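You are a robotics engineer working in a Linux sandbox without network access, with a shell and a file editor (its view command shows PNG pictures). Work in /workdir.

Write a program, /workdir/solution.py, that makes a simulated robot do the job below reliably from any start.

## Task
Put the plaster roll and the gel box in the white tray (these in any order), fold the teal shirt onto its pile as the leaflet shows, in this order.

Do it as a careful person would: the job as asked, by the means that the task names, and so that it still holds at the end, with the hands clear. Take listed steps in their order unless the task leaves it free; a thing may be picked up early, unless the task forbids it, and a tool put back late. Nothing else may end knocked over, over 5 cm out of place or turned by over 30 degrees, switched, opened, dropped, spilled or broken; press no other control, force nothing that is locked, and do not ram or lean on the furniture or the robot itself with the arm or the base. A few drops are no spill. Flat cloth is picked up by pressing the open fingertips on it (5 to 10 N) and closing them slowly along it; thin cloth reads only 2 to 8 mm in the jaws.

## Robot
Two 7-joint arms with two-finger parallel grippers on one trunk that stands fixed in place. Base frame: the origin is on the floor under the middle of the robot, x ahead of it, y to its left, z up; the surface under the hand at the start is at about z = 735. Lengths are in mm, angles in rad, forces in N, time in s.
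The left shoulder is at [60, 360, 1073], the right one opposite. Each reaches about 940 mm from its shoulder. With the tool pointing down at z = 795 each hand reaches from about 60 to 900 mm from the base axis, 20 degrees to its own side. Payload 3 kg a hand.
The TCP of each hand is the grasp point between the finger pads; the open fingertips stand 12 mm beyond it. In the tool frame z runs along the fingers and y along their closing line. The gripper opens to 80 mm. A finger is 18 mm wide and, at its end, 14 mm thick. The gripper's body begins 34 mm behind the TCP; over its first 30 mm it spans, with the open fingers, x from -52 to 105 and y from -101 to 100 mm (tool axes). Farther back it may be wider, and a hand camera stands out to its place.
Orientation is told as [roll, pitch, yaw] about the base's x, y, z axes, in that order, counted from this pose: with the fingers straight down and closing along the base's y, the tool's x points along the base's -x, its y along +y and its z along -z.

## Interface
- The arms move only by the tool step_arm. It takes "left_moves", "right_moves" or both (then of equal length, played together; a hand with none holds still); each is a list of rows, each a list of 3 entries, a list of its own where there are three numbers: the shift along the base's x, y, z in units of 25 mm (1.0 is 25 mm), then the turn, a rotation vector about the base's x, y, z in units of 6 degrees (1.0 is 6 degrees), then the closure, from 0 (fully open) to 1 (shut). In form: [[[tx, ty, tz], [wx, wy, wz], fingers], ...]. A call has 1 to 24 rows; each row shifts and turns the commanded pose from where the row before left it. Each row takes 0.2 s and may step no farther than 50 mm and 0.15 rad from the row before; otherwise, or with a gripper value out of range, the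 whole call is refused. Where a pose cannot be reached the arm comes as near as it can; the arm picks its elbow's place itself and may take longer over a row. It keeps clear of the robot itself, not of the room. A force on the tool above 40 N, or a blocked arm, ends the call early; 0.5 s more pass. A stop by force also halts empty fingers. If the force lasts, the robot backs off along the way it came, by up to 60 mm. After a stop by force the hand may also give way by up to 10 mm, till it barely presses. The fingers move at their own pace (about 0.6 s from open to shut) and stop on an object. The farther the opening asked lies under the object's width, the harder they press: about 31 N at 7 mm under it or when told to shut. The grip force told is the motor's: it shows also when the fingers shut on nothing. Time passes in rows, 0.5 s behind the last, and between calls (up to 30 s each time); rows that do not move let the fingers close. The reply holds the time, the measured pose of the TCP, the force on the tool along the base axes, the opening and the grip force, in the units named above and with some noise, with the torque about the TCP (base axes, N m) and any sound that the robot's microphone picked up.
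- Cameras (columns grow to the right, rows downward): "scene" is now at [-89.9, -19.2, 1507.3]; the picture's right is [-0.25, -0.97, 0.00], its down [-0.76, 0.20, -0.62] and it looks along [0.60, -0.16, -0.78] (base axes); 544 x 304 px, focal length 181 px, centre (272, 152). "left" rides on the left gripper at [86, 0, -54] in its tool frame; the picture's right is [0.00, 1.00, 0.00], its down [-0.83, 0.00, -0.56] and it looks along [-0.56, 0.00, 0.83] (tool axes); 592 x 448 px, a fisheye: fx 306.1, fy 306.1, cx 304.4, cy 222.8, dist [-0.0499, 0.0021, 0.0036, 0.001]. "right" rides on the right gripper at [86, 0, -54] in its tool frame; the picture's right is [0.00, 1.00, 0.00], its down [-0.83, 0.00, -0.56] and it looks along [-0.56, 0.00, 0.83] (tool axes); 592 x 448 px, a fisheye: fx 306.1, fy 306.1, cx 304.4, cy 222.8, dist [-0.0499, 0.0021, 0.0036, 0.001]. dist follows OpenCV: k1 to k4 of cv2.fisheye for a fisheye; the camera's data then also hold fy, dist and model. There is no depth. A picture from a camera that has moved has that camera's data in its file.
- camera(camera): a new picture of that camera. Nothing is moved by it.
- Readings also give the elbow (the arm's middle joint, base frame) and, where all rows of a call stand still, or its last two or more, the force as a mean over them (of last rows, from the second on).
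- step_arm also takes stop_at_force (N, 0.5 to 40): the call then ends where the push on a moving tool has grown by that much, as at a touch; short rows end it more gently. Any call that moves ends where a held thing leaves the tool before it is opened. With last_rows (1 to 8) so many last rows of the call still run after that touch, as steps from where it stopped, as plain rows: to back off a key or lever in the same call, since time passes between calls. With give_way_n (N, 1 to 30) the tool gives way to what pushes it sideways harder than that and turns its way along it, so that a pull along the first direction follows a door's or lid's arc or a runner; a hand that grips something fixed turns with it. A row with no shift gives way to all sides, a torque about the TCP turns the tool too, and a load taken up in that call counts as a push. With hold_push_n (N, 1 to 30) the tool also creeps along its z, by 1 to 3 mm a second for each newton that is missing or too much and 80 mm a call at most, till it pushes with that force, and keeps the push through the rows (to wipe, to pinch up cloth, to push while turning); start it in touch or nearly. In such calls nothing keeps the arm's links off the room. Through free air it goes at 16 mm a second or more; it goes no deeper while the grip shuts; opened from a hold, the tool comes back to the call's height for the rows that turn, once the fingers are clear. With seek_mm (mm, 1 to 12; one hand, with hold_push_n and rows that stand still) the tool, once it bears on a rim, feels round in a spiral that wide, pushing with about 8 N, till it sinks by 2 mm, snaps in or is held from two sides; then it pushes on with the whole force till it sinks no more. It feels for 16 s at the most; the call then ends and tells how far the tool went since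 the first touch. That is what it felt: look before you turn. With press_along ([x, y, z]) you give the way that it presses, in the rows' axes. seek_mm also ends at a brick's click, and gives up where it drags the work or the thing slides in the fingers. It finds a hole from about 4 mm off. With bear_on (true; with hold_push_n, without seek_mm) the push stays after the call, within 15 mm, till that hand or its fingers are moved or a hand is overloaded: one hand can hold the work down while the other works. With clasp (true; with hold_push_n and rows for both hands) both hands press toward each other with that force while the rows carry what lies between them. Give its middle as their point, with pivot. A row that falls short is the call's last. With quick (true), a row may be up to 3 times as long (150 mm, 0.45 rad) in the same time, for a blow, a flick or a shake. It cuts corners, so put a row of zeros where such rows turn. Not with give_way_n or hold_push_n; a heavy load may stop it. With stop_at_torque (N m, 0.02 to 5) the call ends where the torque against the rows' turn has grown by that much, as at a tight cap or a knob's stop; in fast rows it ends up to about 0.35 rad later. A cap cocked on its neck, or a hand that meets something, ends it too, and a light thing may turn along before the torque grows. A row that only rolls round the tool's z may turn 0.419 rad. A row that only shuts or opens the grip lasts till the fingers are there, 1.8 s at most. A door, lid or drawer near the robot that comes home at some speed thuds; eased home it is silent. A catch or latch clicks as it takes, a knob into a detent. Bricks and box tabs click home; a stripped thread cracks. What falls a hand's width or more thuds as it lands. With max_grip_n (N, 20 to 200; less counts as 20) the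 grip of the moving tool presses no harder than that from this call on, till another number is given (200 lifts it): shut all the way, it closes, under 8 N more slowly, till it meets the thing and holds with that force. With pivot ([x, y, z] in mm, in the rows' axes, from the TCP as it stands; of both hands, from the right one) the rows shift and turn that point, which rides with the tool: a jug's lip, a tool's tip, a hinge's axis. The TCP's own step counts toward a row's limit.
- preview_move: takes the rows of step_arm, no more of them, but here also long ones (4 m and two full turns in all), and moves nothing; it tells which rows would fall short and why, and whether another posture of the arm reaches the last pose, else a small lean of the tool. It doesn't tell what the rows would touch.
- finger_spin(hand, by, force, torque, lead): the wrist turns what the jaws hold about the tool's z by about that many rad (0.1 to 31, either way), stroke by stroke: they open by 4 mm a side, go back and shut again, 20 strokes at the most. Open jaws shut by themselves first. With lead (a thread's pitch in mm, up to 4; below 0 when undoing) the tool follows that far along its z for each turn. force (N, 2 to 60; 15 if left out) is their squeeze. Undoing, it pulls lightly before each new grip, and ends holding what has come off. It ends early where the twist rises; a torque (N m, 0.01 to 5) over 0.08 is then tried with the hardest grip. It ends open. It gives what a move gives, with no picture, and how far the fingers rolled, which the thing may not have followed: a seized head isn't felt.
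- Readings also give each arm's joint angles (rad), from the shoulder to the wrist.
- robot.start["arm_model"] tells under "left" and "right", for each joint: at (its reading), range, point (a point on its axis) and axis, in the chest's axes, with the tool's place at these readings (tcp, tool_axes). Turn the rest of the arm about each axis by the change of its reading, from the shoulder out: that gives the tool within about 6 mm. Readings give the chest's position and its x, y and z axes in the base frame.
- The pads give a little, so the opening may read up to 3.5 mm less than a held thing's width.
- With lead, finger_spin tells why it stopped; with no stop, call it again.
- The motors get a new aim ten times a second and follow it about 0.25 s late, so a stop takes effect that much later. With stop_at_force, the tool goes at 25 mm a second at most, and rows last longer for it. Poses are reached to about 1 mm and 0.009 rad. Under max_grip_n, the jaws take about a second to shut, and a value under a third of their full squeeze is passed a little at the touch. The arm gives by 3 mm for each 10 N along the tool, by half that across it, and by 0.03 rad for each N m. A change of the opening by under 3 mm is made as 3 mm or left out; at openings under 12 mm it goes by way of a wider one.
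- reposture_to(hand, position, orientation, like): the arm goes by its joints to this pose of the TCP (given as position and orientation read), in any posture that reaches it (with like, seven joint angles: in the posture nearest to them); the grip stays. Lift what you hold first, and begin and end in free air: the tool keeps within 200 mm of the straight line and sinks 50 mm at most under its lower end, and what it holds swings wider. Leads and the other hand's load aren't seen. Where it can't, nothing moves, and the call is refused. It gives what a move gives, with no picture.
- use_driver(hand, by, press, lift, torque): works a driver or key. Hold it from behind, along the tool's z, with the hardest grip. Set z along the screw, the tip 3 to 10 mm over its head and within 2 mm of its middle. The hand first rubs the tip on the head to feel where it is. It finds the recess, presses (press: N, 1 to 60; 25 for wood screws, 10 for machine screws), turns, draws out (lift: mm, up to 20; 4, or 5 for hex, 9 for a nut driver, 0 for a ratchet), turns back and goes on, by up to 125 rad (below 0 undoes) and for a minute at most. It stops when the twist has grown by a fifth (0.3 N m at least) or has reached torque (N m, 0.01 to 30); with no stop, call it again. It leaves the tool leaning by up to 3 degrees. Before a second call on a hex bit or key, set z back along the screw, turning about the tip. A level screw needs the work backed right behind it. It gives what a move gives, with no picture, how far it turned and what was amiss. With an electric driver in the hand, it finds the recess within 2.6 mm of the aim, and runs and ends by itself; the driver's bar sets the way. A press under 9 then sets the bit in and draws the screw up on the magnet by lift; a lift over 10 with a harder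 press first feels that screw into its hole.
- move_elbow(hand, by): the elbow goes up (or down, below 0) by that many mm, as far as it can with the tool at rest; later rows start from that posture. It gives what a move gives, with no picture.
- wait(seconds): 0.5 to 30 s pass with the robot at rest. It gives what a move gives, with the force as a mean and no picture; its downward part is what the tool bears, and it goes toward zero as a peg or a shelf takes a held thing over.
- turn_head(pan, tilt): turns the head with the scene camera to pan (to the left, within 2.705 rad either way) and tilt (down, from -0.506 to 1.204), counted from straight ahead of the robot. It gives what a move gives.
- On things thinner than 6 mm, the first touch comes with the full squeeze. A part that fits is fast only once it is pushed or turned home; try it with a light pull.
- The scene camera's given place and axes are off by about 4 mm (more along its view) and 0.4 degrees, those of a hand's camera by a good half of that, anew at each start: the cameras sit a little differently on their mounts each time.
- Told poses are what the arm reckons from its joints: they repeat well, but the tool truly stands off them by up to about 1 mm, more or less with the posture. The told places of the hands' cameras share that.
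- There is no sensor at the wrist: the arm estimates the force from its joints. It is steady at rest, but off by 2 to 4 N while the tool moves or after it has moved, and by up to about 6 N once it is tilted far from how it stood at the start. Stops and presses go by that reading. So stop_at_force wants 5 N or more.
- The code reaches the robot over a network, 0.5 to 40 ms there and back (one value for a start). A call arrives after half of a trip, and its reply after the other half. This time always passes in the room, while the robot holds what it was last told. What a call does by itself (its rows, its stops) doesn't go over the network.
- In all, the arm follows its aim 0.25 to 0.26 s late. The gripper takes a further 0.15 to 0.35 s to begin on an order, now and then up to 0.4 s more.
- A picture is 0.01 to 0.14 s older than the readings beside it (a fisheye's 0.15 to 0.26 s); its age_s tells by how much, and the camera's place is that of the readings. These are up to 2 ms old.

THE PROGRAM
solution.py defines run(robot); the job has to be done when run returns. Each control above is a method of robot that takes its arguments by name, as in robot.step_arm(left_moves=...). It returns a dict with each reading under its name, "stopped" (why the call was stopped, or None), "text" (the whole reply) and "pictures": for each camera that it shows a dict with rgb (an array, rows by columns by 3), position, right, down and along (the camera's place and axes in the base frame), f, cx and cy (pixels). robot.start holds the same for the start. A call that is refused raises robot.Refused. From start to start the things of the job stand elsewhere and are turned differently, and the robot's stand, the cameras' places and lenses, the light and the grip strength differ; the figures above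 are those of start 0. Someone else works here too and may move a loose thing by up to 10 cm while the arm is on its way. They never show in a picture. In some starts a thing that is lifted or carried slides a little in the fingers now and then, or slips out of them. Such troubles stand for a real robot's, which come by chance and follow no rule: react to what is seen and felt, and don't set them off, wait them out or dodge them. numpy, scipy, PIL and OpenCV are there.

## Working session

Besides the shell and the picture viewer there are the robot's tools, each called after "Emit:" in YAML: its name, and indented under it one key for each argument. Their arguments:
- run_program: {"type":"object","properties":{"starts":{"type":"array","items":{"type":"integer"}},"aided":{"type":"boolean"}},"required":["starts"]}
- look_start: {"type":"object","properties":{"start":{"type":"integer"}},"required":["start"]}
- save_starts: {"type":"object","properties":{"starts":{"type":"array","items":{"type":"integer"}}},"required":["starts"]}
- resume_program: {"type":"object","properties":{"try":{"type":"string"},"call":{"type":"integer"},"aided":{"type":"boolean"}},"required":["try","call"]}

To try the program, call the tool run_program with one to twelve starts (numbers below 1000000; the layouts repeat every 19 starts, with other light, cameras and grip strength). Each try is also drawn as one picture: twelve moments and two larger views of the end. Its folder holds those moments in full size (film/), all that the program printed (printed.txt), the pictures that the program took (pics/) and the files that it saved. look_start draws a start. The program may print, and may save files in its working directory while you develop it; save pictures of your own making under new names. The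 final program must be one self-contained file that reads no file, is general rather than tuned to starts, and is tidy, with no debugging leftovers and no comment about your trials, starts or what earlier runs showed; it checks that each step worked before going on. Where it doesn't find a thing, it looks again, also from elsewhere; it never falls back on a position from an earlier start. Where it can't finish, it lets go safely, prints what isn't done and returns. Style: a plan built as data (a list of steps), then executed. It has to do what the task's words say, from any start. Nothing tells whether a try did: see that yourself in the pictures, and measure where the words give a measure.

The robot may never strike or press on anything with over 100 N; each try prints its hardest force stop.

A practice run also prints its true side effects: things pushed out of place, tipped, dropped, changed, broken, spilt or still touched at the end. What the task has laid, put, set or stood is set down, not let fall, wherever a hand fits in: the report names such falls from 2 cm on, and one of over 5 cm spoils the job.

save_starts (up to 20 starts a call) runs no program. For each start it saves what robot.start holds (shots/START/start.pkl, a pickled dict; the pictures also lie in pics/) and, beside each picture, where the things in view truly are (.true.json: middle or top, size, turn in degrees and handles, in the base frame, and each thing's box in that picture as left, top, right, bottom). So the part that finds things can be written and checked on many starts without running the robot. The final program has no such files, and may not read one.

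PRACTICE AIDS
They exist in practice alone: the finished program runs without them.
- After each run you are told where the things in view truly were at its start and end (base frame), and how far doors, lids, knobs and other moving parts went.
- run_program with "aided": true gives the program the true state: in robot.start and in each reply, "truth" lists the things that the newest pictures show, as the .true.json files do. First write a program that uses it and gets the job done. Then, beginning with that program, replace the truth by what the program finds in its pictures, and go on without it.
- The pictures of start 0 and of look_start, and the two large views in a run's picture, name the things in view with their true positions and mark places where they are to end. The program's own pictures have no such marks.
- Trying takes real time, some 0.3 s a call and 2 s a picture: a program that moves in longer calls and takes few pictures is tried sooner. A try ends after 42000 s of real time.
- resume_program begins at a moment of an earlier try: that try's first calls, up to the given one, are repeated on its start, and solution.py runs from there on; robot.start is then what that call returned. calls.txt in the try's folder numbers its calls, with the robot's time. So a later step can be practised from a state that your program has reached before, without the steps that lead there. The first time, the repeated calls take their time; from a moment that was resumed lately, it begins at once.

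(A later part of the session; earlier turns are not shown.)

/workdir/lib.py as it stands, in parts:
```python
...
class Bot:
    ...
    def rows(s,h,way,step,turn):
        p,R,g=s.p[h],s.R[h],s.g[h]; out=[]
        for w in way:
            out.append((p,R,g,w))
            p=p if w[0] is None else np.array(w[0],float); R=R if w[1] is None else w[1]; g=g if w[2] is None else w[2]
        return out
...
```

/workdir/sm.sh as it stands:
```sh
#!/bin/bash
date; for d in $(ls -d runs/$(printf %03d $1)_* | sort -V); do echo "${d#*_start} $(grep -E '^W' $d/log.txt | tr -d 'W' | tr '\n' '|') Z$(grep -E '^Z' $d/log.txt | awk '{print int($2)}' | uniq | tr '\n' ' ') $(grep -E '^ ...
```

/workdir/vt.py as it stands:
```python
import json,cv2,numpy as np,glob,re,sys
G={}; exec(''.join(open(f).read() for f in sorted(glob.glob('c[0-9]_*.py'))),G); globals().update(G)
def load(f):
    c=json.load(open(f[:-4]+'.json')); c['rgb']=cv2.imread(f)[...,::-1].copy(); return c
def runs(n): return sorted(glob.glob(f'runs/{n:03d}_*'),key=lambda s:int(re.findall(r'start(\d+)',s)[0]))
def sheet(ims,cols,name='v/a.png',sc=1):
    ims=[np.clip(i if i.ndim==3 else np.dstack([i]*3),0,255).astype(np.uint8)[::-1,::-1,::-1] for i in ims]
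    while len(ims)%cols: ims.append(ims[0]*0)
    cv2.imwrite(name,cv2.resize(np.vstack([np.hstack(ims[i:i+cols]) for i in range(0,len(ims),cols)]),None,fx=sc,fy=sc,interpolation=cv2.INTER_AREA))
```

Emit:
run_program:
  starts: [342,347,338,350,343,359,358,335,355,327,360,354]
  aided: true

```text
start 342: the program ran to its end; ended at 214 s after 127 calls; force stops 0; side effects: none; picture: runs/026_start342/film.png
truly, at the start (base frame, mm): plaster roll middle [738.0, 117.0, 747.0], turned 5.0 degrees; shirt tray top [575.0, 210.0, 739.0], turned -83.0 degrees; gel box middle [467.0, 51.0, 748.0], turned -35.0 degrees; teal shirt middle [661.0, -200.0, 737.0], its own corners (two of the hem, then the upper outer ends) [[429.0, -367.0, 737.0], [430.0, -34.0, 737.0], [776.0, 52.0, 738.0], [776.0, -453.0, 738.0]], the middle of its top edge [864.0, -200.0, 737.0], 100% lying open; white tray middle [575.0, 210.0, 750.0], turned -83.0 degrees; red tape gun middle [589.0, 404.0, 764.0], turned 10.0 degrees; brown carton right wall middle [555.0, 610.0, 739.0], turned to 2.0 degrees (shut 90.0, open 0.0); brown carton right bottom flap middle [473.0, 610.0, 739.0], turned to -0.0 degrees (shut 90.0, open 0.0); brown carton right top flap middle [638.0, 610.0, 739.0], turned to -0.0 degrees (shut 90.0, open 0.0); folded teal shirt middle [596.0, -560.0, 766.0], turned -97.0 degrees; brown carton back wall middle [555.0, 640.0, 746.0], turned to 178.0 degrees (shut 90.0, open 0.0); brown carton back bottom flap middle [469.0, 640.0, 746.0], turned to 0.0 degrees (shut 90.0, open 0.0); folded teal shirt middle [593.0, -574.0, 745.0], turned -99.0 degrees; brown carton back top flap middle [641.0, 640.0, 746.0], turned to 0.0 degrees (shut 90.0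, open 0.0)
truly, at the end (base frame, mm): plaster roll middle [611.0, 211.0, 751.0], turned 12.0 degrees; shirt tray top [575.0, 210.0, 739.0], turned -83.0 degrees; gel box middle [539.0, 201.0, 752.0], turned -83.0 degrees; teal shirt middle [485.0, -545.0, 776.0], its own corners (two of the hem, then the upper outer ends) [[569.0, -540.0, 791.0], [569.0, -579.0, 788.0], [512.0, -497.0, 796.0], [515.0, -585.0, 788.0]], the middle of its top edge [605.0, -552.0, 796.0], 24% lying open; folded teal shirt middle [596.0, -560.0, 766.0], turned -97.0 degrees; folded teal shirt middle [593.0, -574.0, 745.0], turned -99.0 degrees; red tape gun middle [589.0, 404.0, 764.0], turned 10.0 degrees; white tray middle [575.0, 210.0, 750.0], turned -83.0 degrees; brown carton right bottom flap middle [473.0, 610.0, 739.0], turned to -0.0 degrees (shut 90.0, open 0.0); brown carton right wall middle [555.0, 610.0, 739.0], turned to 2.0 degrees (shut 90.0, open 0.0); brown carton back bottom flap middle [469.0, 640.0, 746.0], turned to 0.0 degrees (shut 90.0, open 0.0); brown carton back wall middle [555.0, 640.0, 746.0], turned to 178.0 degrees (shut 90.0, open 0.0)
truly, parts that move: brown carton right wall turns from 90 (shut) to 0 (open) degrees: 2 at the start, 2 to 2 on the way, 2 at the end; brown carton right bottom flap turns from 90 (shut) to 0 (open) degrees: -0 at the start, -0 to -0 on the way, -0 at the end; brown carton right top flap turns from 90 (shut) to 0 (open) degrees: -0 at the start, -0 to -0 on the way, -0 at the end; brown carton back wall turns from 90 (shut) to 0 (open) degrees: 178 at the start, 178 to 178 on the way, 178 at the end; brown carton back bottom flap turns from 90 (shut) to 0 (open) degrees: 0 at the start, 0 to 0 on the way, 0 at the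 end; brown carton back top flap turns from 90 (shut) to 0 (open) degrees: 0 at the start, 0 to 0 on the way, 0 at the end
Stopped: the shirt does not show its print on top of the pile.
Not done: see that the shirt lies square on the pile

start 347: the program ran to its end; ended at 237 s after 121 calls; force stops 0; side effects: none; picture: runs/026_start347/film.png
truly, at the start (base frame, mm): plaster roll middle [537.0, 46.0, 747.0], turned -126.0 degrees; shirt tray top [546.0, 180.0, 739.0], turned -86.0 degrees; gel box middle [766.0, 127.0, 748.0], turned -107.0 degrees; teal shirt middle [711.0, -200.0, 737.0], its own corners (two of the hem, then the upper outer ends) [[479.0, -367.0, 737.0], [480.0, -34.0, 737.0], [826.0, 52.0, 738.0], [826.0, -453.0, 738.0]], the middle of its top edge [914.0, -200.0, 737.0], 100% lying open; white tray middle [546.0, 180.0, 750.0], turned -86.0 degrees; red tape gun middle [639.0, 404.0, 764.0], turned 10.0 degrees; brown carton right bottom flap middle [523.0, 610.0, 739.0], turned to -0.0 degrees (shut 90.0, open 0.0); brown carton right wall middle [605.0, 610.0, 739.0], turned to 2.0 degrees (shut 90.0, open 0.0)
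truly, at the end (base frame, mm): plaster roll middle [584.0, 179.0, 751.0], turned -123.0 degrees; shirt tray top [546.0, 180.0, 739.0], turned -86.0 degrees; gel box middle [515.0, 171.0, 752.0], turned -87.0 degrees; teal shirt middle [555.0, -553.0, 779.0], its own corners (two of the hem, then the upper outer ends) [[643.0, -582.0, 784.0], [604.0, -632.0, 787.0], [591.0, -523.0, 797.0], [557.0, -587.0, 784.0]], the middle of its top edge [673.0, -596.0, 778.0], 25% lying open; folded teal shirt middle [639.0, -604.0, 766.0], turned -118.0 degrees; folded teal shirt middle [632.0, -606.0, 745.0], turned -120.0 degrees; white tray middle [546.0, 180.0, 750.0], turned -86.0 degrees; red tape gun middle [639.0, 404.0, 764.0], turned 10.0 degrees; brown carton right bottom flap middle [523.0, 610.0, 739.0], turned to -0.0 degrees (shut 90.0, open 0.0); brown carton back bottom flap middle [519.0, 640.0, 746.0], turned to 0.0 degrees (shut 90.0, open 0.0); brown carton right wall middle [605.0, 610.0, 739.0], turned to 2.0 degrees (shut 90.0, open 0.0)
truly, parts that move: brown carton right bottom flap turns from 90 (shut) to 0 (open) degrees: -0 at the start, -0 to -0 on the way, -0 at the end; brown carton right wall turns from 90 (shut) to 0 (open) degrees: 2 at the start, 2 to 2 on the way, 2 at the end; brown carton right top flap turns from 90 (shut) to 0 (open) degrees: -0 at the start, -0 to -0 on the way, -0 at the end; brown carton back bottom flap turns from 90 (shut) to 0 (open) degrees: 0 at the start, 0 to 0 on the way, 0 at the end
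Stopped: the shirt does not lie square on the pile.
Not done: see that the shirt lies square on the pile

start 338: the program ran to its end; ended at 231 s after 117 calls; force stops 0; side effects: none; picture: runs/026_start338/film.png
truly, at the start (base frame, mm): plaster roll middle [438.0, 90.0, 747.0], turned -83.0 degrees; shirt tray top [568.0, 236.0, 739.0], turned -85.0 degrees; gel box middle [533.0, 114.0, 748.0], turned -19.0 degrees; teal shirt middle [661.0, -150.0, 737.0], its own corners (two of the hem, then the upper outer ends) [[430.0, -317.0, 737.0], [430.0, 16.0, 737.0], [776.0, 102.0, 738.0], [776.0, -402.0, 738.0]], the middle of its top edge [864.0, -150.0, 737.0], 100% lying open; white tray middle [568.0, 236.0, 750.0], turned -85.0 degrees; red tape gun middle [589.0, 454.0, 764.0], turned 10.0 degrees; folded teal shirt middle [563.0, -511.0, 766.0], turned -98.0 degrees; brown carton right wall middle [555.0, 660.0, 739.0], turned to 2.0 degrees (shut 90.0, open 0.0); folded teal shirt middle [560.0, -525.0, 745.0], turned -101.0 degrees; brown carton right bottom flap middle [473.0, 660.0, 739.0], turned to -0.0 degrees (shut 90.0, open 0.0); brown carton right top flap middle [637.0, 660.0, 739.0], turned to -0.0 degrees (shut 90.0, open 0.0)
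truly, at the end (base frame, mm): plaster roll middle [607.0, 239.0, 751.0], turned -78.0 degrees; shirt tray top [568.0, 236.0, 739.0], turned -85.0 degrees; gel box middle [536.0, 231.0, 752.0], turned -85.0 degrees; teal shirt middle [542.0, -505.0, 792.0], its own corners (two of the hem, then the upper outer ends) [[619.0, -482.0, 781.0], [616.0, -538.0, 785.0], [569.0, -449.0, 805.0], [549.0, -579.0, 789.0]], the middle of its top edge [670.0, -507.0, 788.0], 25% lying open; folded teal shirt middle [563.0, -511.0, 766.0], turned -98.0 degrees; folded teal shirt middle [560.0, -525.0, 745.0], turned -101.0 degrees; white tray middle [568.0, 236.0, 750.0], turned -85.0 degrees; red tape gun middle [589.0, 454.0, 764.0], turned 10.0 degrees; brown carton right bottom flap middle [473.0, 660.0, 739.0], turned to -0.0 degrees (shut 90.0, open 0.0)
truly, parts that move: brown carton right wall turns from 90 (shut) to 0 (open) degrees: 2 at the start, 2 to 2 on the way, 2 at the end; brown carton right bottom flap turns from 90 (shut) to 0 (open) degrees: -0 at the start, -0 to -0 on the way, -0 at the end; brown carton right top flap turns from 90 (shut) to 0 (open) degrees: -0 at the start, -0 to -0 on the way, -0 at the end
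The roll and the box are in the tray, and the shirt lies folded on its pile.

start 350: the program ran to its end; ended at 230 s after 136 calls; force stops 0; side effects: none; picture: runs/026_start350/film.png
truly, at the start (base frame, mm): plaster roll middle [389.0, -2.0, 747.0], turned -107.0 degrees; shirt tray top [466.0, 133.0, 739.0], turned -75.0 degrees; gel box middle [484.0, 6.0, 748.0], turned -7.0 degrees; teal shirt middle [611.0, -250.0, 737.0], its own corners (two of the hem, then the upper outer ends) [[379.0, -417.0, 737.0], [380.0, -84.0, 737.0], [726.0, 2.0, 738.0], [726.0, -503.0, 738.0]], the middle of its top edge [814.0, -250.0, 737.0], 100% lying open; white tray middle [466.0, 133.0, 750.0], turned -75.0 degrees; red tape gun middle [539.0, 354.0, 764.0], turned 10.0 degrees; folded teal shirt middle [500.0, -582.0, 766.0], turned -95.0 degrees; folded teal shirt middle [498.0, -595.0, 745.0], turned -97.0 degrees
truly, at the end (base frame, mm): plaster roll middle [500.0, 146.0, 751.0], turned -123.0 degrees; shirt tray top [466.0, 133.0, 739.0], turned -75.0 degrees; gel box middle [435.0, 128.0, 752.0], turned -75.0 degrees; teal shirt middle [453.0, -577.0, 801.0], its own corners (two of the hem, then the upper outer ends) [[444.0, -533.0, 778.0], [449.0, -617.0, 778.0], [456.0, -510.0, 783.0], [426.0, -606.0, 797.0]], the middle of its top edge [550.0, -588.0, 780.0], 19% lying open; folded teal shirt middle [500.0, -582.0, 766.0], turned -95.0 degrees; folded teal shirt middle [498.0, -595.0, 745.0], turned -97.0 degrees; red tape gun middle [539.0, 354.0, 764.0], turned 10.0 degrees; white tray middle [466.0, 133.0, 750.0], turned -75.0 degrees; brown carton right bottom flap middle [423.0, 560.0, 739.0], turned to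 -0.0 degrees (shut 90.0, open 0.0); brown carton right wall middle [505.0, 560.0, 739.0], turned to 2.0 degrees (shut 90.0, open 0.0); brown carton back bottom flap middle [419.0, 590.0, 746.0], turned to 0.0 degrees (shut 90.0, open 0.0); brown carton back wall middle [505.0, 590.0, 746.0], turned to 178.0 degrees (shut 90.0, open 0.0); brown carton right top flap middle [588.0, 560.0, 739.0], turned to -0.0 degrees (shut 90.0, open 0.0); brown carton back top flap middle [591.0, 590.0, 746.0], turned to 0.0 degrees (shut 90.0, open 0.0)
truly, parts that move: brown carton right wall turns from 90 (shut) to 0 (open) degrees: 2 at the start, 2 to 2 on the way, 2 at the end; brown carton right bottom flap turns from 90 (shut) to 0 (open) degrees: -0 at the start, -0 to -0 on the way, -0 at the end; brown carton back wall turns from 90 (shut) to 0 (open) degrees: 178 at the start, 178 to 178 on the way, 178 at the end; brown carton back bottom flap turns from 90 (shut) to 0 (open) degrees: 0 at the start, 0 to 0 on the way, 0 at the end; brown carton right top flap turns from 90 (shut) to 0 (open) degrees: -0 at the start, -0 to -0 on the way, -0 at the end; brown carton back top flap turns from 90 (shut) to 0 (open) degrees: 0 at the start, 0 to 0 on the way, 0 at the end
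Stopped: the shirt does not show its print on top of the pile.
Not done: see that the shirt lies square on the pile

start 343: the program ran to its end; ended at 220 s after 122 calls; force stops 0; side effects: none; picture: runs/026_start343/film.png
truly, at the start (base frame, mm): plaster roll middle [553.0, -22.0, 747.0], turned -94.0 degrees; shirt tray top [586.0, 110.0, 739.0], turned -88.0 degrees; gel box middle [543.0, -94.0, 748.0], turned 16.0 degrees; teal shirt middle [661.0, -300.0, 737.0], its own corners (two of the hem, then the upper outer ends) [[430.0, -467.0, 737.0], [430.0, -134.0, 737.0], [776.0, -48.0, 738.0], [776.0, -552.0, 738.0]], the middle of its top edge [864.0, -300.0, 737.0], 100% lying open; white tray middle [586.0, 110.0, 750.0], turned -88.0 degrees; red tape gun middle [589.0, 304.0, 764.0], turned 10.0 degrees; folded teal shirt middle [556.0, -722.0, 766.0], turned -77.0 degrees
truly, at the end (base frame, mm): plaster roll middle [625.0, 105.0, 751.0], turned -43.0 degrees; shirt tray top [586.0, 109.0, 739.0], turned -88.0 degrees; gel box middle [550.0, 101.0, 752.0], turned -89.0 degrees; teal shirt middle [537.0, -724.0, 790.0], its own corners (two of the hem, then the upper outer ends) [[627.0, -678.0, 783.0], [625.0, -756.0, 781.0], [550.0, -670.0, 798.0], [573.0, -780.0, 787.0]], the middle of its top edge [659.0, -683.0, 778.0], 27% lying open; folded teal shirt middle [556.0, -722.0, 766.0], turned -77.0 degrees; folded teal shirt middle [559.0, -724.0, 745.0], turned -80.0 degrees; red tape gun middle [589.0, 304.0, 764.0], turned 10.0 degrees; brown carton right bottom flap middle [473.0, 510.0, 739.0], turned to -0.0 degrees (shut 90.0, open 0.0); brown carton back bottom flap middle [469.0, 540.0, 746.0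], turned to 0.0 degrees (shut 90.0, open 0.0); brown carton right wall middle [555.0, 510.0, 739.0], turned to 2.0 degrees (shut 90.0, open 0.0); brown carton back wall middle [555.0, 540.0, 746.0], turned to 178.0 degrees (shut 90.0, open 0.0); white tray middle [586.0, 109.0, 750.0], turned -88.0 degrees; brown carton right top flap middle [637.0, 510.0, 739.0], turned to -0.0 degrees (shut 90.0, open 0.0); brown carton back top flap middle [641.0, 540.0, 746.0], turned to 0.0 degrees (shut 90.0, open 0.0)
truly, parts that move: brown carton back top flap turns from 90 (shut) to 0 (open) degrees: 0 at the start, 0 to 0 on the way, 0 at the end; brown carton back wall turns from 90 (shut) to 0 (open) degrees: 178 at the start, 178 to 178 on the way, 178 at the end; brown carton right wall turns from 90 (shut) to 0 (open) degrees: 2 at the start, 2 to 2 on the way, 2 at the end; brown carton right bottom flap turns from 90 (shut) to 0 (open) degrees: -0 at the start, -0 to -0 on the way, -0 at the end; brown carton back bottom flap turns from 90 (shut) to 0 (open) degrees: 0 at the start, 0 to 0 on the way, 0 at the end; brown carton right top flap turns from 90 (shut) to 0 (open) degrees: -0 at the start, -0 to -0 on the way, -0 at the end
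The roll and the box are in the tray, and the shirt lies folded on its pile.

start 359: the program ran to its end; ended at 211 s after 121 calls; force stops 0; side effects: none; picture: runs/026_start359/film.png
truly, at the start (base frame, mm): plaster roll middle [392.0, -26.0, 747.0], turned -53.0 degrees; shirt tray top [536.0, 88.0, 739.0], turned -97.0 degrees; gel box middle [488.0, -30.0, 748.0], turned -17.0 degrees; teal shirt middle [611.0, -300.0, 737.0], its own corners (two of the hem, then the upper outer ends) [[380.0, -467.0, 737.0], [380.0, -134.0, 737.0], [726.0, -48.0, 738.0], [726.0, -552.0, 738.0]], the middle of its top edge [814.0, -300.0, 737.0], 100% lying open; white tray middle [536.0, 88.0, 750.0], turned -97.0 degrees; red tape gun middle [539.0, 304.0, 764.0], turned 10.0 degrees; folded teal shirt middle [496.0, -729.0, 766.0], turned -93.0 degrees; folded teal shirt middle [494.0, -741.0, 745.0], turned -96.0 degrees
truly, at the end (base frame, mm): plaster roll middle [575.0, 81.0, 751.0], turned -60.0 degrees; shirt tray top [536.0, 88.0, 739.0], turned -97.0 degrees; gel box middle [507.0, 90.0, 752.0], turned -97.0 degrees; teal shirt middle [385.0, -716.0, 775.0], its own corners (two of the hem, then the upper outer ends) [[478.0, -704.0, 781.0], [454.0, -763.0, 781.0], [423.0, -682.0, 798.0], [395.0, -768.0, 789.0]], the middle of its top edge [505.0, -729.0, 794.0], 24% lying open; folded teal shirt middle [496.0, -730.0, 766.0], turned -94.0 degrees; folded teal shirt middle [494.0, -741.0, 745.0], turned -96.0 degrees; red tape gun middle [539.0, 304.0, 764.0], turned 10.0 degrees; brown carton right bottom flap middle [423.0, 510.0, 739.0], turned to -0.0 degrees (shut 90.0, open 0.0); brown carton right wall middle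 [505.0, 510.0, 739.0], turned to 2.0 degrees (shut 90.0, open 0.0); brown carton back bottom flap middle [419.0, 540.0, 746.0], turned to 0.0 degrees (shut 90.0, open 0.0); brown carton back wall middle [505.0, 540.0, 746.0], turned to 178.0 degrees (shut 90.0, open 0.0); brown carton right top flap middle [587.0, 510.0, 739.0], turned to -0.0 degrees (shut 90.0, open 0.0); brown carton back top flap middle [591.0, 540.0, 746.0], turned to 0.0 degrees (shut 90.0, open 0.0); white tray middle [536.0, 88.0, 750.0], turned -97.0 degrees
truly, parts that move: brown carton right top flap turns from 90 (shut) to 0 (open) degrees: -0 at the start, -0 to -0 on the way, -0 at the end; brown carton right wall turns from 90 (shut) to 0 (open) degrees: 2 at the start, 2 to 2 on the way, 2 at the end; brown carton back wall turns from 90 (shut) to 0 (open) degrees: 178 at the start, 178 to 178 on the way, 178 at the end; brown carton right bottom flap turns from 90 (shut) to 0 (open) degrees: -0 at the start, -0 to -0 on the way, -0 at the end; brown carton back bottom flap turns from 90 (shut) to 0 (open) degrees: 0 at the start, 0 to 0 on the way, 0 at the end; brown carton back top flap turns from 90 (shut) to 0 (open) degrees: 0 at the start, 0 to 0 on the way, 0 at the end
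Stopped: the shirt does not lie square on the pile.
Not done: see that the shirt lies square on the pile

start 358: the program ran to its end; ended at 203 s after 117 calls; force stops 0; side effects: none; picture: runs/026_start358/film.png
truly, at the start (base frame, mm): plaster roll middle [383.0, -94.0, 747.0], turned -111.0 degrees; shirt tray top [539.0, 89.0, 739.0], turned -102.0 degrees; gel box middle [485.0, -40.0, 748.0], turned 19.0 degrees; teal shirt middle [611.0, -300.0, 737.0], its own corners (two of the hem, then the upper outer ends) [[379.0, -467.0, 737.0], [380.0, -134.0, 737.0], [726.0, -48.0, 738.0], [726.0, -553.0, 738.0]], the middle of its top edge [814.0, -300.0, 737.0], 100% lying open; white tray middle [539.0, 89.0, 750.0], turned -102.0 degrees; folded teal shirt middle [513.0, -670.0, 766.0], turned -104.0 degrees; red tape gun middle [539.0, 304.0, 764.0], turned 10.0 degrees; folded teal shirt middle [509.0, -680.0, 745.0], turned -106.0 degrees
truly, at the end (base frame, mm): plaster roll middle [577.0, 82.0, 751.0], turned -124.0 degrees; shirt tray top [539.0, 88.0, 739.0], turned -102.0 degrees; gel box middle [509.0, 97.0, 752.0], turned -102.0 degrees; teal shirt middle [462.0, -655.0, 788.0], its own corners (two of the hem, then the upper outer ends) [[543.0, -637.0, 784.0], [534.0, -708.0, 779.0], [505.0, -612.0, 795.0], [475.0, -709.0, 788.0]], the middle of its top edge [593.0, -687.0, 783.0], 28% lying open; folded teal shirt middle [513.0, -670.0, 766.0], turned -104.0 degrees; folded teal shirt middle [509.0, -680.0, 745.0], turned -106.0 degrees; red tape gun middle [539.0, 304.0, 764.0], turned 10.0 degrees; brown carton right bottom flap middle [423.0, 510.0, 739.0], turned to -0.0 degrees (shut 90.0, open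 0.0); brown carton right wall middle [505.0, 510.0, 739.0], turned to 2.0 degrees (shut 90.0, open 0.0); brown carton back bottom flap middle [419.0, 540.0, 746.0], turned to 0.0 degrees (shut 90.0, open 0.0); brown carton back wall middle [505.0, 540.0, 746.0], turned to 178.0 degrees (shut 90.0, open 0.0); brown carton right top flap middle [588.0, 510.0, 739.0], turned to -0.0 degrees (shut 90.0, open 0.0); brown carton back top flap middle [591.0, 540.0, 746.0], turned to 0.0 degrees (shut 90.0, open 0.0); white tray middle [539.0, 88.0, 750.0], turned -102.0 degrees
truly, parts that move: brown carton right top flap turns from 90 (shut) to 0 (open) degrees: -0 at the start, -0 to -0 on the way, -0 at the end; brown carton right wall turns from 90 (shut) to 0 (open) degrees: 2 at the start, 2 to 2 on the way, 2 at the end; brown carton right bottom flap turns from 90 (shut) to 0 (open) degrees: -0 at the start, -0 to -0 on the way, -0 at the end; brown carton back wall turns from 90 (shut) to 0 (open) degrees: 178 at the start, 178 to 178 on the way, 178 at the end; brown carton back bottom flap turns from 90 (shut) to 0 (open) degrees: 0 at the start, 0 to 0 on the way, 0 at the end; brown carton back top flap turns from 90 (shut) to 0 (open) degrees: 0 at the start, 0 to 0 on the way, 0 at the end
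Stopped: the shirt does not lie square on the pile.
Not done: see that the shirt lies square on the pile

start 335: the program ran to its end; ended at 201 s after 115 calls; force stops 0; side effects: none; picture: runs/026_start335/film.png
truly, at the start (base frame, mm): plaster roll middle [375.0, 3.0, 747.0], turned -103.0 degrees; shirt tray top [441.0, 122.0, 739.0], turned -98.0 degrees; gel box middle [503.0, -16.0, 748.0], turned 3.0 degrees; teal shirt middle [611.0, -250.0, 737.0], its own corners (two of the hem, then the upper outer ends) [[379.0, -417.0, 737.0], [380.0, -84.0, 737.0], [726.0, 2.0, 738.0], [726.0, -503.0, 738.0]], the middle of its top edge [814.0, -250.0, 737.0], 100% lying open; white tray middle [441.0, 122.0, 750.0], turned -98.0 degrees; red tape gun middle [539.0, 354.0, 764.0], turned 10.0 degrees; folded teal shirt middle [536.0, -660.0, 766.0], turned -76.0 degrees; folded teal shirt middle [538.0, -662.0, 745.0], turned -79.0 degrees
truly, at the end (base frame, mm): plaster roll middle [478.0, 118.0, 751.0], turned -152.0 degrees; shirt tray top [441.0, 121.0, 739.0], turned -98.0 degrees; gel box middle [411.0, 128.0, 752.0], turned -98.0 degrees; teal shirt middle [512.0, -671.0, 791.0], its own corners (two of the hem, then the upper outer ends) [[598.0, -613.0, 780.0], [607.0, -687.0, 780.0], [534.0, -633.0, 801.0], [544.0, -708.0, 786.0]], the middle of its top edge [631.0, -647.0, 778.0], 27% lying open; folded teal shirt middle [536.0, -660.0, 766.0], turned -76.0 degrees; folded teal shirt middle [538.0, -662.0, 745.0], turned -79.0 degrees; red tape gun middle [539.0, 354.0, 764.0], turned 10.0 degrees; white tray middle [441.0, 121.0, 750.0], turned -98.0 degrees; brown carton right bottom flap middle [423.0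, 560.0, 739.0], turned to -0.0 degrees (shut 90.0, open 0.0); brown carton right wall middle [505.0, 560.0, 739.0], turned to 2.0 degrees (shut 90.0, open 0.0); brown carton back bottom flap middle [419.0, 590.0, 746.0], turned to 0.0 degrees (shut 90.0, open 0.0); brown carton back wall middle [505.0, 590.0, 746.0], turned to 178.0 degrees (shut 90.0, open 0.0); brown carton right top flap middle [588.0, 560.0, 739.0], turned to -0.0 degrees (shut 90.0, open 0.0); brown carton back top flap middle [591.0, 590.0, 746.0], turned to 0.0 degrees (shut 90.0, open 0.0)
truly, parts that move: brown carton right bottom flap turns from 90 (shut) to 0 (open) degrees: -0 at the start, -0 to -0 on the way, -0 at the end; brown carton right wall turns from 90 (shut) to 0 (open) degrees: 2 at the start, 2 to 2 on the way, 2 at the end; brown carton back bottom flap turns from 90 (shut) to 0 (open) degrees: 0 at the start, 0 to 0 on the way, 0 at the end; brown carton back wall turns from 90 (shut) to 0 (open) degrees: 178 at the start, 178 to 178 on the way, 178 at the end; brown carton right top flap turns from 90 (shut) to 0 (open) degrees: -0 at the start, -0 to -0 on the way, -0 at the end; brown carton back top flap turns from 90 (shut) to 0 (open) degrees: 0 at the start, 0 to 0 on the way, 0 at the end
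The roll and the box are in the tray, and the shirt lies folded on its pile.

start 355: the program ran to its end; ended at 230 s after 127 calls; force stops 0; side effects: none; picture: runs/026_start355/film.png
truly, at the start (base frame, mm): plaster roll middle [391.0, 202.0, 747.0], turned -87.0 degrees; shirt tray top [445.0, 320.0, 739.0], turned -94.0 degrees; gel box middle [498.0, 169.0, 748.0], turned -9.0 degrees; teal shirt middle [611.0, -100.0, 737.0], its own corners (two of the hem, then the upper outer ends) [[379.0, -267.0, 737.0], [380.0, 66.0, 737.0], [726.0, 152.0, 738.0], [726.0, -353.0, 738.0]], the middle of its top edge [814.0, -100.0, 737.0], 100% lying open; red tape gun middle [539.0, 504.0, 764.0], turned 10.0 degrees; white tray middle [445.0, 320.0, 750.0], turned -94.0 degrees; brown carton right wall middle [505.0, 710.0, 739.0], turned to 2.0 degrees (shut 90.0, open 0.0); brown carton right top flap middle [588.0, 710.0, 739.0], turned to -0.0 degrees (shut 90.0, open 0.0); brown carton right bottom flap middle [423.0, 710.0, 739.0], turned to -0.0 degrees (shut 90.0, open 0.0)
truly, at the end (base frame, mm): plaster roll middle [488.0, 317.0, 751.0], turned 38.0 degrees; shirt tray top [445.0, 320.0, 739.0], turned -94.0 degrees; gel box middle [417.0, 324.0, 752.0], turned -94.0 degrees; teal shirt middle [497.0, -513.0, 790.0], its own corners (two of the hem, then the upper outer ends) [[588.0, -488.0, 782.0], [587.0, -541.0, 782.0], [516.0, -447.0, 795.0], [515.0, -576.0, 787.0]], the middle of its top edge [622.0, -495.0, 778.0], 26% lying open; folded teal shirt middle [515.0, -518.0, 766.0], turned -86.0 degrees; folded teal shirt middle [517.0, -525.0, 745.0], turned -88.0 degrees; white tray middle [445.0, 320.0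, 750.0], turned -94.0 degrees; red tape gun middle [539.0, 504.0, 764.0], turned 10.0 degrees
truly, parts that move: brown carton right wall turns from 90 (shut) to 0 (open) degrees: 2 at the start, 2 to 2 on the way, 2 at the end; brown carton right top flap turns from 90 (shut) to 0 (open) degrees: -0 at the start, -0 to -0 on the way, -0 at the end; brown carton right bottom flap turns from 90 (shut) to 0 (open) degrees: -0 at the start, -0 to -0 on the way, -0 at the end; brown carton back wall turns from 90 (shut) to 0 (open) degrees: 178 at the start, 178 to 178 on the way, 178 at the end; brown carton back bottom flap turns from 90 (shut) to 0 (open) degrees: 0 at the start, 0 to 0 on the way, 0 at the end; brown carton back top flap turns from 90 (shut) to 0 (open) degrees: 0 at the start, 0 to 0 on the way, 0 at the end
The roll and the box are in the tray, and the shirt lies folded on its pile.

start 327: the program ran to its end; ended at 218 s after 114 calls; force stops 0; side effects: none; picture: runs/026_start327/film.png
truly, at the start (base frame, mm): plaster roll middle [493.0, 25.0, 747.0], turned -103.0 degrees; shirt tray top [590.0, 201.0, 739.0], turned -119.0 degrees; gel box middle [577.0, 31.0, 748.0], turned 0.0 degrees; teal shirt middle [661.0, -200.0, 737.0], its own corners (two of the hem, then the upper outer ends) [[429.0, -367.0, 737.0], [430.0, -34.0, 737.0], [776.0, 52.0, 738.0], [776.0, -453.0, 738.0]], the middle of its top edge [864.0, -200.0, 737.0], 100% lying open; white tray middle [590.0, 201.0, 750.0], turned -119.0 degrees; red tape gun middle [589.0, 404.0, 764.0], turned 10.0 degrees; folded teal shirt middle [558.0, -556.0, 766.0], turned -88.0 degrees; folded teal shirt middle [557.0, -564.0, 745.0], turned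 -90.0 degrees
truly, at the end (base frame, mm): plaster roll middle [622.0, 179.0, 751.0], turned -132.0 degrees; shirt tray top [590.0, 201.0, 739.0], turned -119.0 degrees; gel box middle [565.0, 215.0, 752.0], turned -120.0 degrees; teal shirt middle [484.0, -551.0, 786.0], its own corners (two of the hem, then the upper outer ends) [[579.0, -517.0, 793.0], [570.0, -582.0, 781.0], [505.0, -498.0, 797.0], [517.0, -591.0, 790.0]], the middle of its top edge [608.0, -540.0, 792.0], 24% lying open; folded teal shirt middle [558.0, -556.0, 766.0], turned -88.0 degrees; folded teal shirt middle [557.0, -564.0, 745.0], turned -90.0 degrees; red tape gun middle [589.0, 404.0, 764.0], turned 10.0 degrees; white tray middle [590.0, 201.0, 750.0], turned -119.0 degrees; brown carton right bottom flap middle [473.0, 610.0, 739.0], turned to -0.0 degrees (shut 90.0, open 0.0); brown carton right wall middle [555.0, 610.0, 739.0], turned to 2.0 degrees (shut 90.0, open 0.0); brown carton back bottom flap middle [469.0, 640.0, 746.0], turned to 0.0 degrees (shut 90.0, open 0.0); brown carton back wall middle [555.0, 640.0, 746.0], turned to 178.0 degrees (shut 90.0, open 0.0)
truly, parts that move: brown carton right top flap turns from 90 (shut) to 0 (open) degrees: -0 at the start, -0 to -0 on the way, -0 at the end; brown carton right wall turns from 90 (shut) to 0 (open) degrees: 2 at the start, 2 to 2 on the way, 2 at the end; brown carton back wall turns from 90 (shut) to 0 (open) degrees: 178 at the start, 178 to 178 on the way, 178 at the end; brown carton back top flap turns from 90 (shut) to 0 (open) degrees: 0 at the start, 0 to 0 on the way, 0 at the end; brown carton back bottom flap turns from 90 (shut) to 0 (open) degrees: 0 at the start, 0 to 0 on the way, 0 at the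 end; brown carton right bottom flap turns from 90 (shut) to 0 (open) degrees: -0 at the start, -0 to -0 on the way, -0 at the end
Stopped: the shirt does not lie square on the pile.
Not done: see that the shirt lies square on the pile

start 360: the program ran to its end; ended at 217 s after 115 calls; force stops 0; side effects: none; picture: runs/026_start360/film.png
truly, at the start (base frame, mm): plaster roll middle [550.0, 55.0, 747.0], turned -92.0 degrees; shirt tray top [594.0, 188.0, 739.0], turned -63.0 degrees; gel box middle [648.0, 34.0, 748.0], turned 1.0 degrees; teal shirt middle [711.0, -200.0, 737.0], its own corners (two of the hem, then the upper outer ends) [[479.0, -367.0, 737.0], [480.0, -34.0, 737.0], [826.0, 52.0, 738.0], [826.0, -453.0, 738.0]], the middle of its top edge [914.0, -200.0, 737.0], 100% lying open; white tray middle [594.0, 188.0, 750.0], turned -63.0 degrees; red tape gun middle [639.0, 404.0, 764.0], turned 10.0 degrees; folded teal shirt middle [620.0, -598.0, 766.0], turned -98.0 degrees
truly, at the end (base frame, mm): plaster roll middle [629.0, 210.0, 751.0], turned -4.0 degrees; shirt tray top [594.0, 188.0, 739.0], turned -63.0 degrees; gel box middle [564.0, 175.0, 752.0], turned -64.0 degrees; teal shirt middle [615.0, -597.0, 790.0], its own corners (two of the hem, then the upper outer ends) [[686.0, -577.0, 782.0], [675.0, -664.0, 781.0], [666.0, -552.0, 798.0], [642.0, -652.0, 797.0]], the middle of its top edge [740.0, -615.0, 759.0], 29% lying open; folded teal shirt middle [620.0, -598.0, 766.0], turned -98.0 degrees; folded teal shirt middle [617.0, -612.0, 745.0], turned -100.0 degrees; white tray middle [594.0, 188.0, 750.0], turned -63.0 degrees; red tape gun middle [639.0, 404.0, 764.0], turned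 10.0 degrees; brown carton right bottom flap middle [523.0, 610.0, 739.0], turned to -0.0 degrees (shut 90.0, open 0.0); brown carton back bottom flap middle [519.0, 640.0, 746.0], turned to 0.0 degrees (shut 90.0, open 0.0); brown carton right wall middle [605.0, 610.0, 739.0], turned to 2.0 degrees (shut 90.0, open 0.0)
truly, parts that move: brown carton right wall turns from 90 (shut) to 0 (open) degrees: 2 at the start, 2 to 2 on the way, 2 at the end; brown carton back wall turns from 90 (shut) to 0 (open) degrees: 178 at the start, 178 to 178 on the way, 178 at the end; brown carton back top flap turns from 90 (shut) to 0 (open) degrees: 0 at the start, 0 to 0 on the way, 0 at the end; brown carton back bottom flap turns from 90 (shut) to 0 (open) degrees: 0 at the start, 0 to 0 on the way, 0 at the end; brown carton right bottom flap turns from 90 (shut) to 0 (open) degrees: -0 at the start, -0 to -0 on the way, -0 at the end
The roll and the box are in the tray, and the shirt lies folded on its pile.

start 354: the program ran to its end; ended at 209 s after 115 calls; force stops 0; side effects: none; picture: runs/026_start354/film.png
truly, at the start (base frame, mm): plaster roll middle [375.0, 4.0, 747.0], turned -103.0 degrees; shirt tray top [441.0, 122.0, 739.0], turned -98.0 degrees; gel box middle [503.0, -16.0, 748.0], turned 3.0 degrees; teal shirt middle [611.0, -250.0, 737.0], its own corners (two of the hem, then the upper outer ends) [[380.0, -417.0, 737.0], [380.0, -84.0, 737.0], [726.0, 2.0, 738.0], [726.0, -502.0, 738.0]], the middle of its top edge [814.0, -250.0, 737.0], 100% lying open; white tray middle [441.0, 122.0, 750.0], turned -98.0 degrees; red tape gun middle [539.0, 354.0, 764.0], turned 10.0 degrees
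truly, at the end (base frame, mm): plaster roll middle [477.0, 113.0, 751.0], turned 21.0 degrees; shirt tray top [441.0, 122.0, 739.0], turned -98.0 degrees; gel box middle [408.0, 123.0, 752.0], turned -98.0 degrees; teal shirt middle [506.0, -663.0, 789.0], its own corners (two of the hem, then the upper outer ends) [[592.0, -601.0, 788.0], [596.0, -675.0, 783.0], [527.0, -613.0, 802.0], [539.0, -717.0, 786.0]], the middle of its top edge [631.0, -633.0, 778.0], 27% lying open; folded teal shirt middle [536.0, -660.0, 766.0], turned -76.0 degrees; folded teal shirt middle [538.0, -662.0, 745.0], turned -79.0 degrees; red tape gun middle [539.0, 354.0, 764.0], turned 10.0 degrees; white tray middle [441.0, 122.0, 750.0], turned -98.0 degrees; brown carton right bottom flap middle [423.0, 560.0, 739.0], turned to -0.0 degrees (shut 90.0, open 0.0); brown carton right wall middle [505.0, 560.0, 739.0], turned to 2.0 degrees (shut 90.0, open 0.0); brown carton back bottom flap middle [419.0, 590.0, 746.0], turned to 0.0 degrees (shut 90.0, open 0.0); brown carton back wall middle [505.0, 590.0, 746.0], turned to 178.0 degrees (shut 90.0, open 0.0); brown carton right top flap middle [587.0, 560.0, 739.0], turned to -0.0 degrees (shut 90.0, open 0.0); brown carton back top flap middle [591.0, 590.0, 746.0], turned to 0.0 degrees (shut 90.0, open 0.0)
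truly, parts that move: brown carton right bottom flap turns from 90 (shut) to 0 (open) degrees: -0 at the start, -0 to -0 on the way, -0 at the end; brown carton right wall turns from 90 (shut) to 0 (open) degrees: 2 at the start, 2 to 2 on the way, 2 at the end; brown carton back bottom flap turns from 90 (shut) to 0 (open) degrees: 0 at the start, 0 to 0 on the way, 0 at the end; brown carton back wall turns from 90 (shut) to 0 (open) degrees: 178 at the start, 178 to 178 on the way, 178 at the end; brown carton right top flap turns from 90 (shut) to 0 (open) degrees: -0 at the start, -0 to -0 on the way, -0 at the end; brown carton back top flap turns from 90 (shut) to 0 (open) degrees: 0 at the start, 0 to 0 on the way, 0 at the end
The roll and the box are in the tray, and the shirt lies folded on its pile.
```

```bash
cd /workdir; ls runs/026_start342 | tr '\n' ' '; cat > rr.py <<'E'
import cv2,sys,numpy as np,glob
run=int(sys.argv[1]); S=sys.argv[2].split(','); rows=[]
for s in S:
    fs=sorted(glob.glob(f'runs/{run:03d}_start{s}/r[0-9].png')); c=[]
    for f in fs[:5]:
        im=cv2.imread(f)[60:448,100:520]; im=np.clip(255*(im/np.percentile(im,98))**.7,0,255).astype(np.uint8).copy(); cv2.putText(im,s+' '+f[-6:-4],(3,24),0,.9,(0,0,255),2); c.append(im)
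    while len(c)<4: c.append(c[0]*0)
    rows.append(np.hstack(c[:4]))
cv2.imwrite('v/a.png',cv2.resize(np.vstack(rows),None,fx=float(sys.argv[3]),fy=float(sys.argv[3]),interpolation=cv2.INTER_AREA))
E
python3 rr.py 26 342,359,327,355 .75; for s in 342 359 327 355; do echo $s; grep -B2 -A6 LEAVE runs/026_start$s/log.txt | grep -v '^Z' | cut -c1-120; done
```

```text
calls.txt film film.png log.txt o1.png o2.png o3.png o4.png o5.png p6.png p7.png pics printed.txt q0.png q1.png r0.png r1.png r2.png r3.png solution.py truth.json 342
  m 157.9 18 r[536,-550,811] F[-1,0,3] w8.6 q[0.0,0.4,-0.4,2.7,-1.2] real 3560
LEAVE
  m 158.8 2 r[530,-548,814] F[1,-2,2] w23.8 q[0.0,0.4,-0.4,2.7,-1.2] real 3611
  m 160.3 5 r[486,-544,909] F[-1,-2,1] w23.8 q[0.0,-0.0,-0.5,2.6,-1.3] real 3667
  m 162.8 7 r[594,-558,984] F[2,0,1] w23.4 q[0.1,0.2,-0.5,0.1,1.3] real 3740
359
  m 165.5 18 r[435,-722,810] F[1,0,-2] w8.8 q[-1.1,0.4,0.2,2.0,-1.2] real 4055
LEAVE
  m 166.4 2 r[430,-722,817] F[0,0,-2] w32.0 q[-1.2,0.4,0.2,2.0,-1.2] real 4103
  m 168.1 5 r[385,-718,913] F[-1,-1,-1] w32.0 q[-1.2,0.1,0.2,1.8,-1.0] real 4157
  m 170.0 7 r[494,-726,989] F[0,1,0] w32.0 q[-0.9,0.2,0.2,-0.0,1.0] real 4210
327
  m 172.8 18 r[495,-556,810] F[1,-1,1] w8.8 q[-0.2,0.3,-0.3,2.4,-1.3] real 3769
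LEAVE
  m 173.8 2 r[490,-555,821] F[1,-1,0] w41.6 q[-0.2,0.3,-0.3,2.4,-1.3] real 3848
  m 176.1 5 r[446,-558,917] F[0,-1,1] w41.6 q[-0.2,-0.1,-0.4,2.2,-1.1] real 3945
  m 179.0 7 r[555,-554,992] F[1,-2,0] w41.6 q[-0.3,0.0,-0.1,0.0,1.1] real 3996
355
  m 183.1 18 r[453,-520,810] F[2,-1,0] w9.1 q[-0.0,0.3,-0.5,2.5,-1.3] real 4131
LEAVE
  m 184.1 2 r[447,-519,821] F[1,0,0] w42.0 q[-0.0,0.2,-0.5,2.4,-1.3] real 4174
  m 185.7 5 r[404,-525,916] F[1,0,1] w42.0 q[-0.1,-0.3,-0.5,2.2,-1.2] real 4219
  m 187.9 7 r[514,-517,993] F[-1,-1,-2] w42.0 q[-0.4,-0.1,0.1,0.0,1.2] real 4235
```

View /workdir/v/a.png

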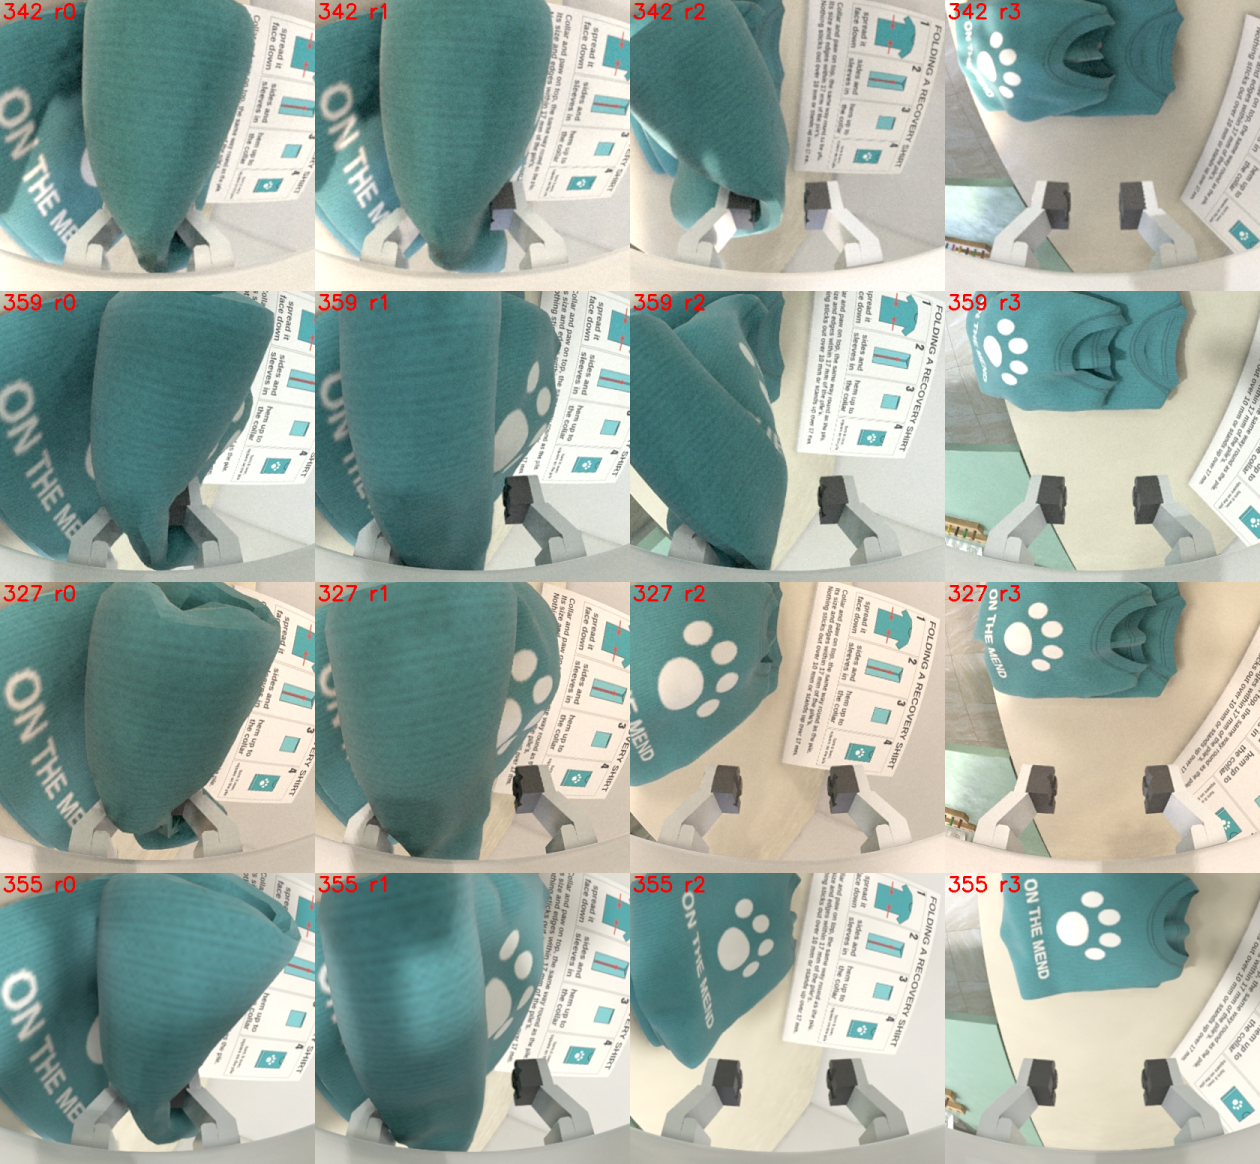

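```bash
cd /workdir && ./sm.sh 26; cat top.py; python3 top.py 26
```

```text
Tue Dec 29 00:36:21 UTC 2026
327  3.8 2.4| 2.1 4.2| 5.9 6.6| 9.4| 75.9| 76.3| 75.2| Z743 761 770 785 1033 845 830 823 820  L [95 97 93 87 79] R [81 90 89 90 86]  -113 111 -90 89   [[48 -59] [53 76] [-145 88] [-160 -73]] neck [51 14] hem [[22 38] [11 -26]]  [1 -3]
335  4.0 2.9| 4.0 4.2| 4.4 5.3| 11.0| 75.7| 75.5| 75.9| Z743 769 775 779 1036 848 839 819 815  L [90 91 88 86 79] R [90 97 96 96 92]  -105 111 -92 93   [[93 -90] [104 57] [-105 92] [-122 -93]] neck [95 -10] hem [[72 31] [62 -43]]  [1 -1]
338  4.5 3.0| 3.2 3.4| 5.0 3.4| 9.0| 76.2| 76.3| 76.0| Z743 753 765 770 1033 848 846 822 821  L [90 90 88 84 80] R [88 90 88 83 75]  -109 114 -91 91   [[115 65] [-113 83] [-107 -91] [115 -48]] neck [105 19] hem [[51 37] [56 -19]]  [-2 -3]
342  3.6 3.0| 4.0 4.0| 6.3 4.3| 8.9| 76.2| 76.2| 75.6| Z743 764 775 774 1039 850 837 909 824 817  L [93 92 87 83 76] R [88 93 92 91 84]  -108 106 -92 92   [[10 65] [-188 90] [-180 -91] [11 -62]] neck [8 9] hem [[-29 17] [-24 -22]]  [-1 -3]
343  3.1 2.1| 4.4 4.0| 5.9 6.9| 9.0| 76.2| 75.8| 76.2| Z743 742 755 759 767 1034 853 854 823 814  L [93 93 90 85 79] R [88 91 91 88 89]  -108 108 -91 90   [[112 -64] [121 65] [-107 96] [-115 -81]] neck [109 15] hem [[79 27] [60 -49]]  [-1 -2]
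347  2.7 2.2| 4.6 3.1| 5.1 6.1| 7.7| 75.7| 75.7| 76.2| Z743 775 779 776 1039 859 837 839 820 815  L [98 94 88 85 74] R [29 88 87 84 78]  -108 100 -91 92   [[35 65] [-175 94] [-172 -83] [28 -50]] neck [26 23] hem [[-7 21] [-18 -41]]  [0 -3]
350  3.9 4.4| 2.3 2.6| 4.2 3.6| 9.1| 75.7| 76.2| 76.2| Z743 754 767 771 1038 854 832 920 884 882 854  L [90 90 89 83 78] R [92 98 97 97 94]  -112 118 -96 96   [[64 53] [-121 55] [-105 -69] [41 -71]] neck [50 -2] hem [[-60 44] [-48 -39]]  [-1 -1]
354  3.3 4.0| 4.0 3.5| 6.6 4.2| 9.0| 76.1| 75.7| 76.3| Z743 770 766 772 1037 852 846 827 826 816  L [93 94 91 84 77] R [89 90 89 86 79]  -110 105 -90 90   [[100 -67] [114 55] [-116 93] [-127 -82]] neck [99 3] hem [[69 44] [55 -29]]  [-1 -4]
355  4.1 3.6| 3.8 3.8| 7.2 4.8| 10.1| 75.8| 75.6| 75.8| Z743 753 763 774 1032 845 829 816 810  L [94 92 90 87 84] R [85 90 91 87 82]  -107 110 -90 90   [[111 -64] [106 84] [-108 93] [-107 -82]] neck [108 15] hem [[75 25] [70 -28]]  [-1 -2]
358  3.2 4.0| 3.2 3.0| 2.7 5.1| 8.7| 75.8| 76.2| 76.4| Z743 742 760 763 770 1035 841 834 812  L [85 88 90 90 86] R [93 95 93 88 81]  -109 118 -94 94   [[81 73] [-145 90] [-136 -87] [83 -69]] neck [82 3] hem [[21 39] [30 -32]]  [-1 -1]
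359  3.9 2.6| 3.9 3.7| 5.1 6.1| 9.4| 76.3| 76.2| 75.7| Z743 754 770 772 1038 844 833 922 819 811  L [98 99 98 98 94] R [86 89 89 89 84]  -111 110 -94 92   [[20 63] [-165 102] [-201 -63] [1 -77]] neck [9 2] hem [[-20 25] [-40 -36]]  [-1 -4]
360  3.6 3.0| 3.0 4.0| 3.6 3.3| 8.2| 75.9| 75.2| 75.2| Z743 758 759 770 1032 837 828 817 810  L [91 94 92 91 91] R [97 102 99 94 89]  -117 123 -96 96   [[131 69] [-102 91] [-107 -89] [125 -77]] neck [121 0] hem [[62 30] [64 -58]]  [-0 -1]
# top.py RUN : final top view in the pile's frame with its true outline (red), +-25 mm (blue); prints edges
from vt import *
import os
cells=[]; S=os.environ.get('S'); sc=float(os.environ.get('SC',.8))
for d in runs(int(sys.argv[1])):
    k=re.findall(r'start(\d+)',d)[0]
    if S and k not in S.split(','): continue
    R=sorted(glob.glob(d+'/pics/*_right.png'))
    if not os.path.exists(d+'/q1.png'): continue
    p=load(d+'/b.png' if os.environ.get('B') else R[-3]); v=Map(p,795,np.array(p['position'][:2]),400)
    q=json.load(open(d+'/truth.json')).get('pile'); Q=Place(*q['centre'][:2],q['yaw']+90)
    g=np.dstack(np.meshgrid(np.arange(-160,160.),np.arange(-135,135.),indexing='ij')); P=Q.at(g)
    im=np.dstack([v.sample(v.rgb[...,c],P) for c in range(3)]); im=np.clip(255*(im/np.percentile(im,97)*.9)**.7,0,255).astype(np.uint8).copy()
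    for m,c in((0,(255,0,0)),(25,(0,0,255)),(-25,(0,0,255))): cv2.rectangle(im,(135-94-m,160-114-m),(135+94+m,160+114+m),c,1)
    im=im[::-1,::-1,::-1].copy(); cv2.putText(im,k,(3,14),0,.5,(0,0,255),1)
    if os.environ.get('F'):
        f=[cv2.resize(cv2.imread(d+f'/q{n}.png')[a:a+195,140:470],(270,160),interpolation=cv2.INTER_AREA) for n,a in((0,165),(1,150))]
        f=np.vstack(f); im=np.hstack([im,np.clip(255*(f/np.percentile(f,97)*.9)**.7,0,255).astype(np.uint8)])
    cells.append(im)
n=int(os.environ.get('C',3 if os.environ.get('F') else 6))
while len(cells)%n: cells.append(cells[0]*0)
cv2.imwrite('v/a.png',cv2.resize(np.vstack([np.hstack(cells[i:i+n]) for i in range(0,len(cells),n)]),None,fx=sc,fy=sc,interpolation=cv2.INTER_AREA))
```

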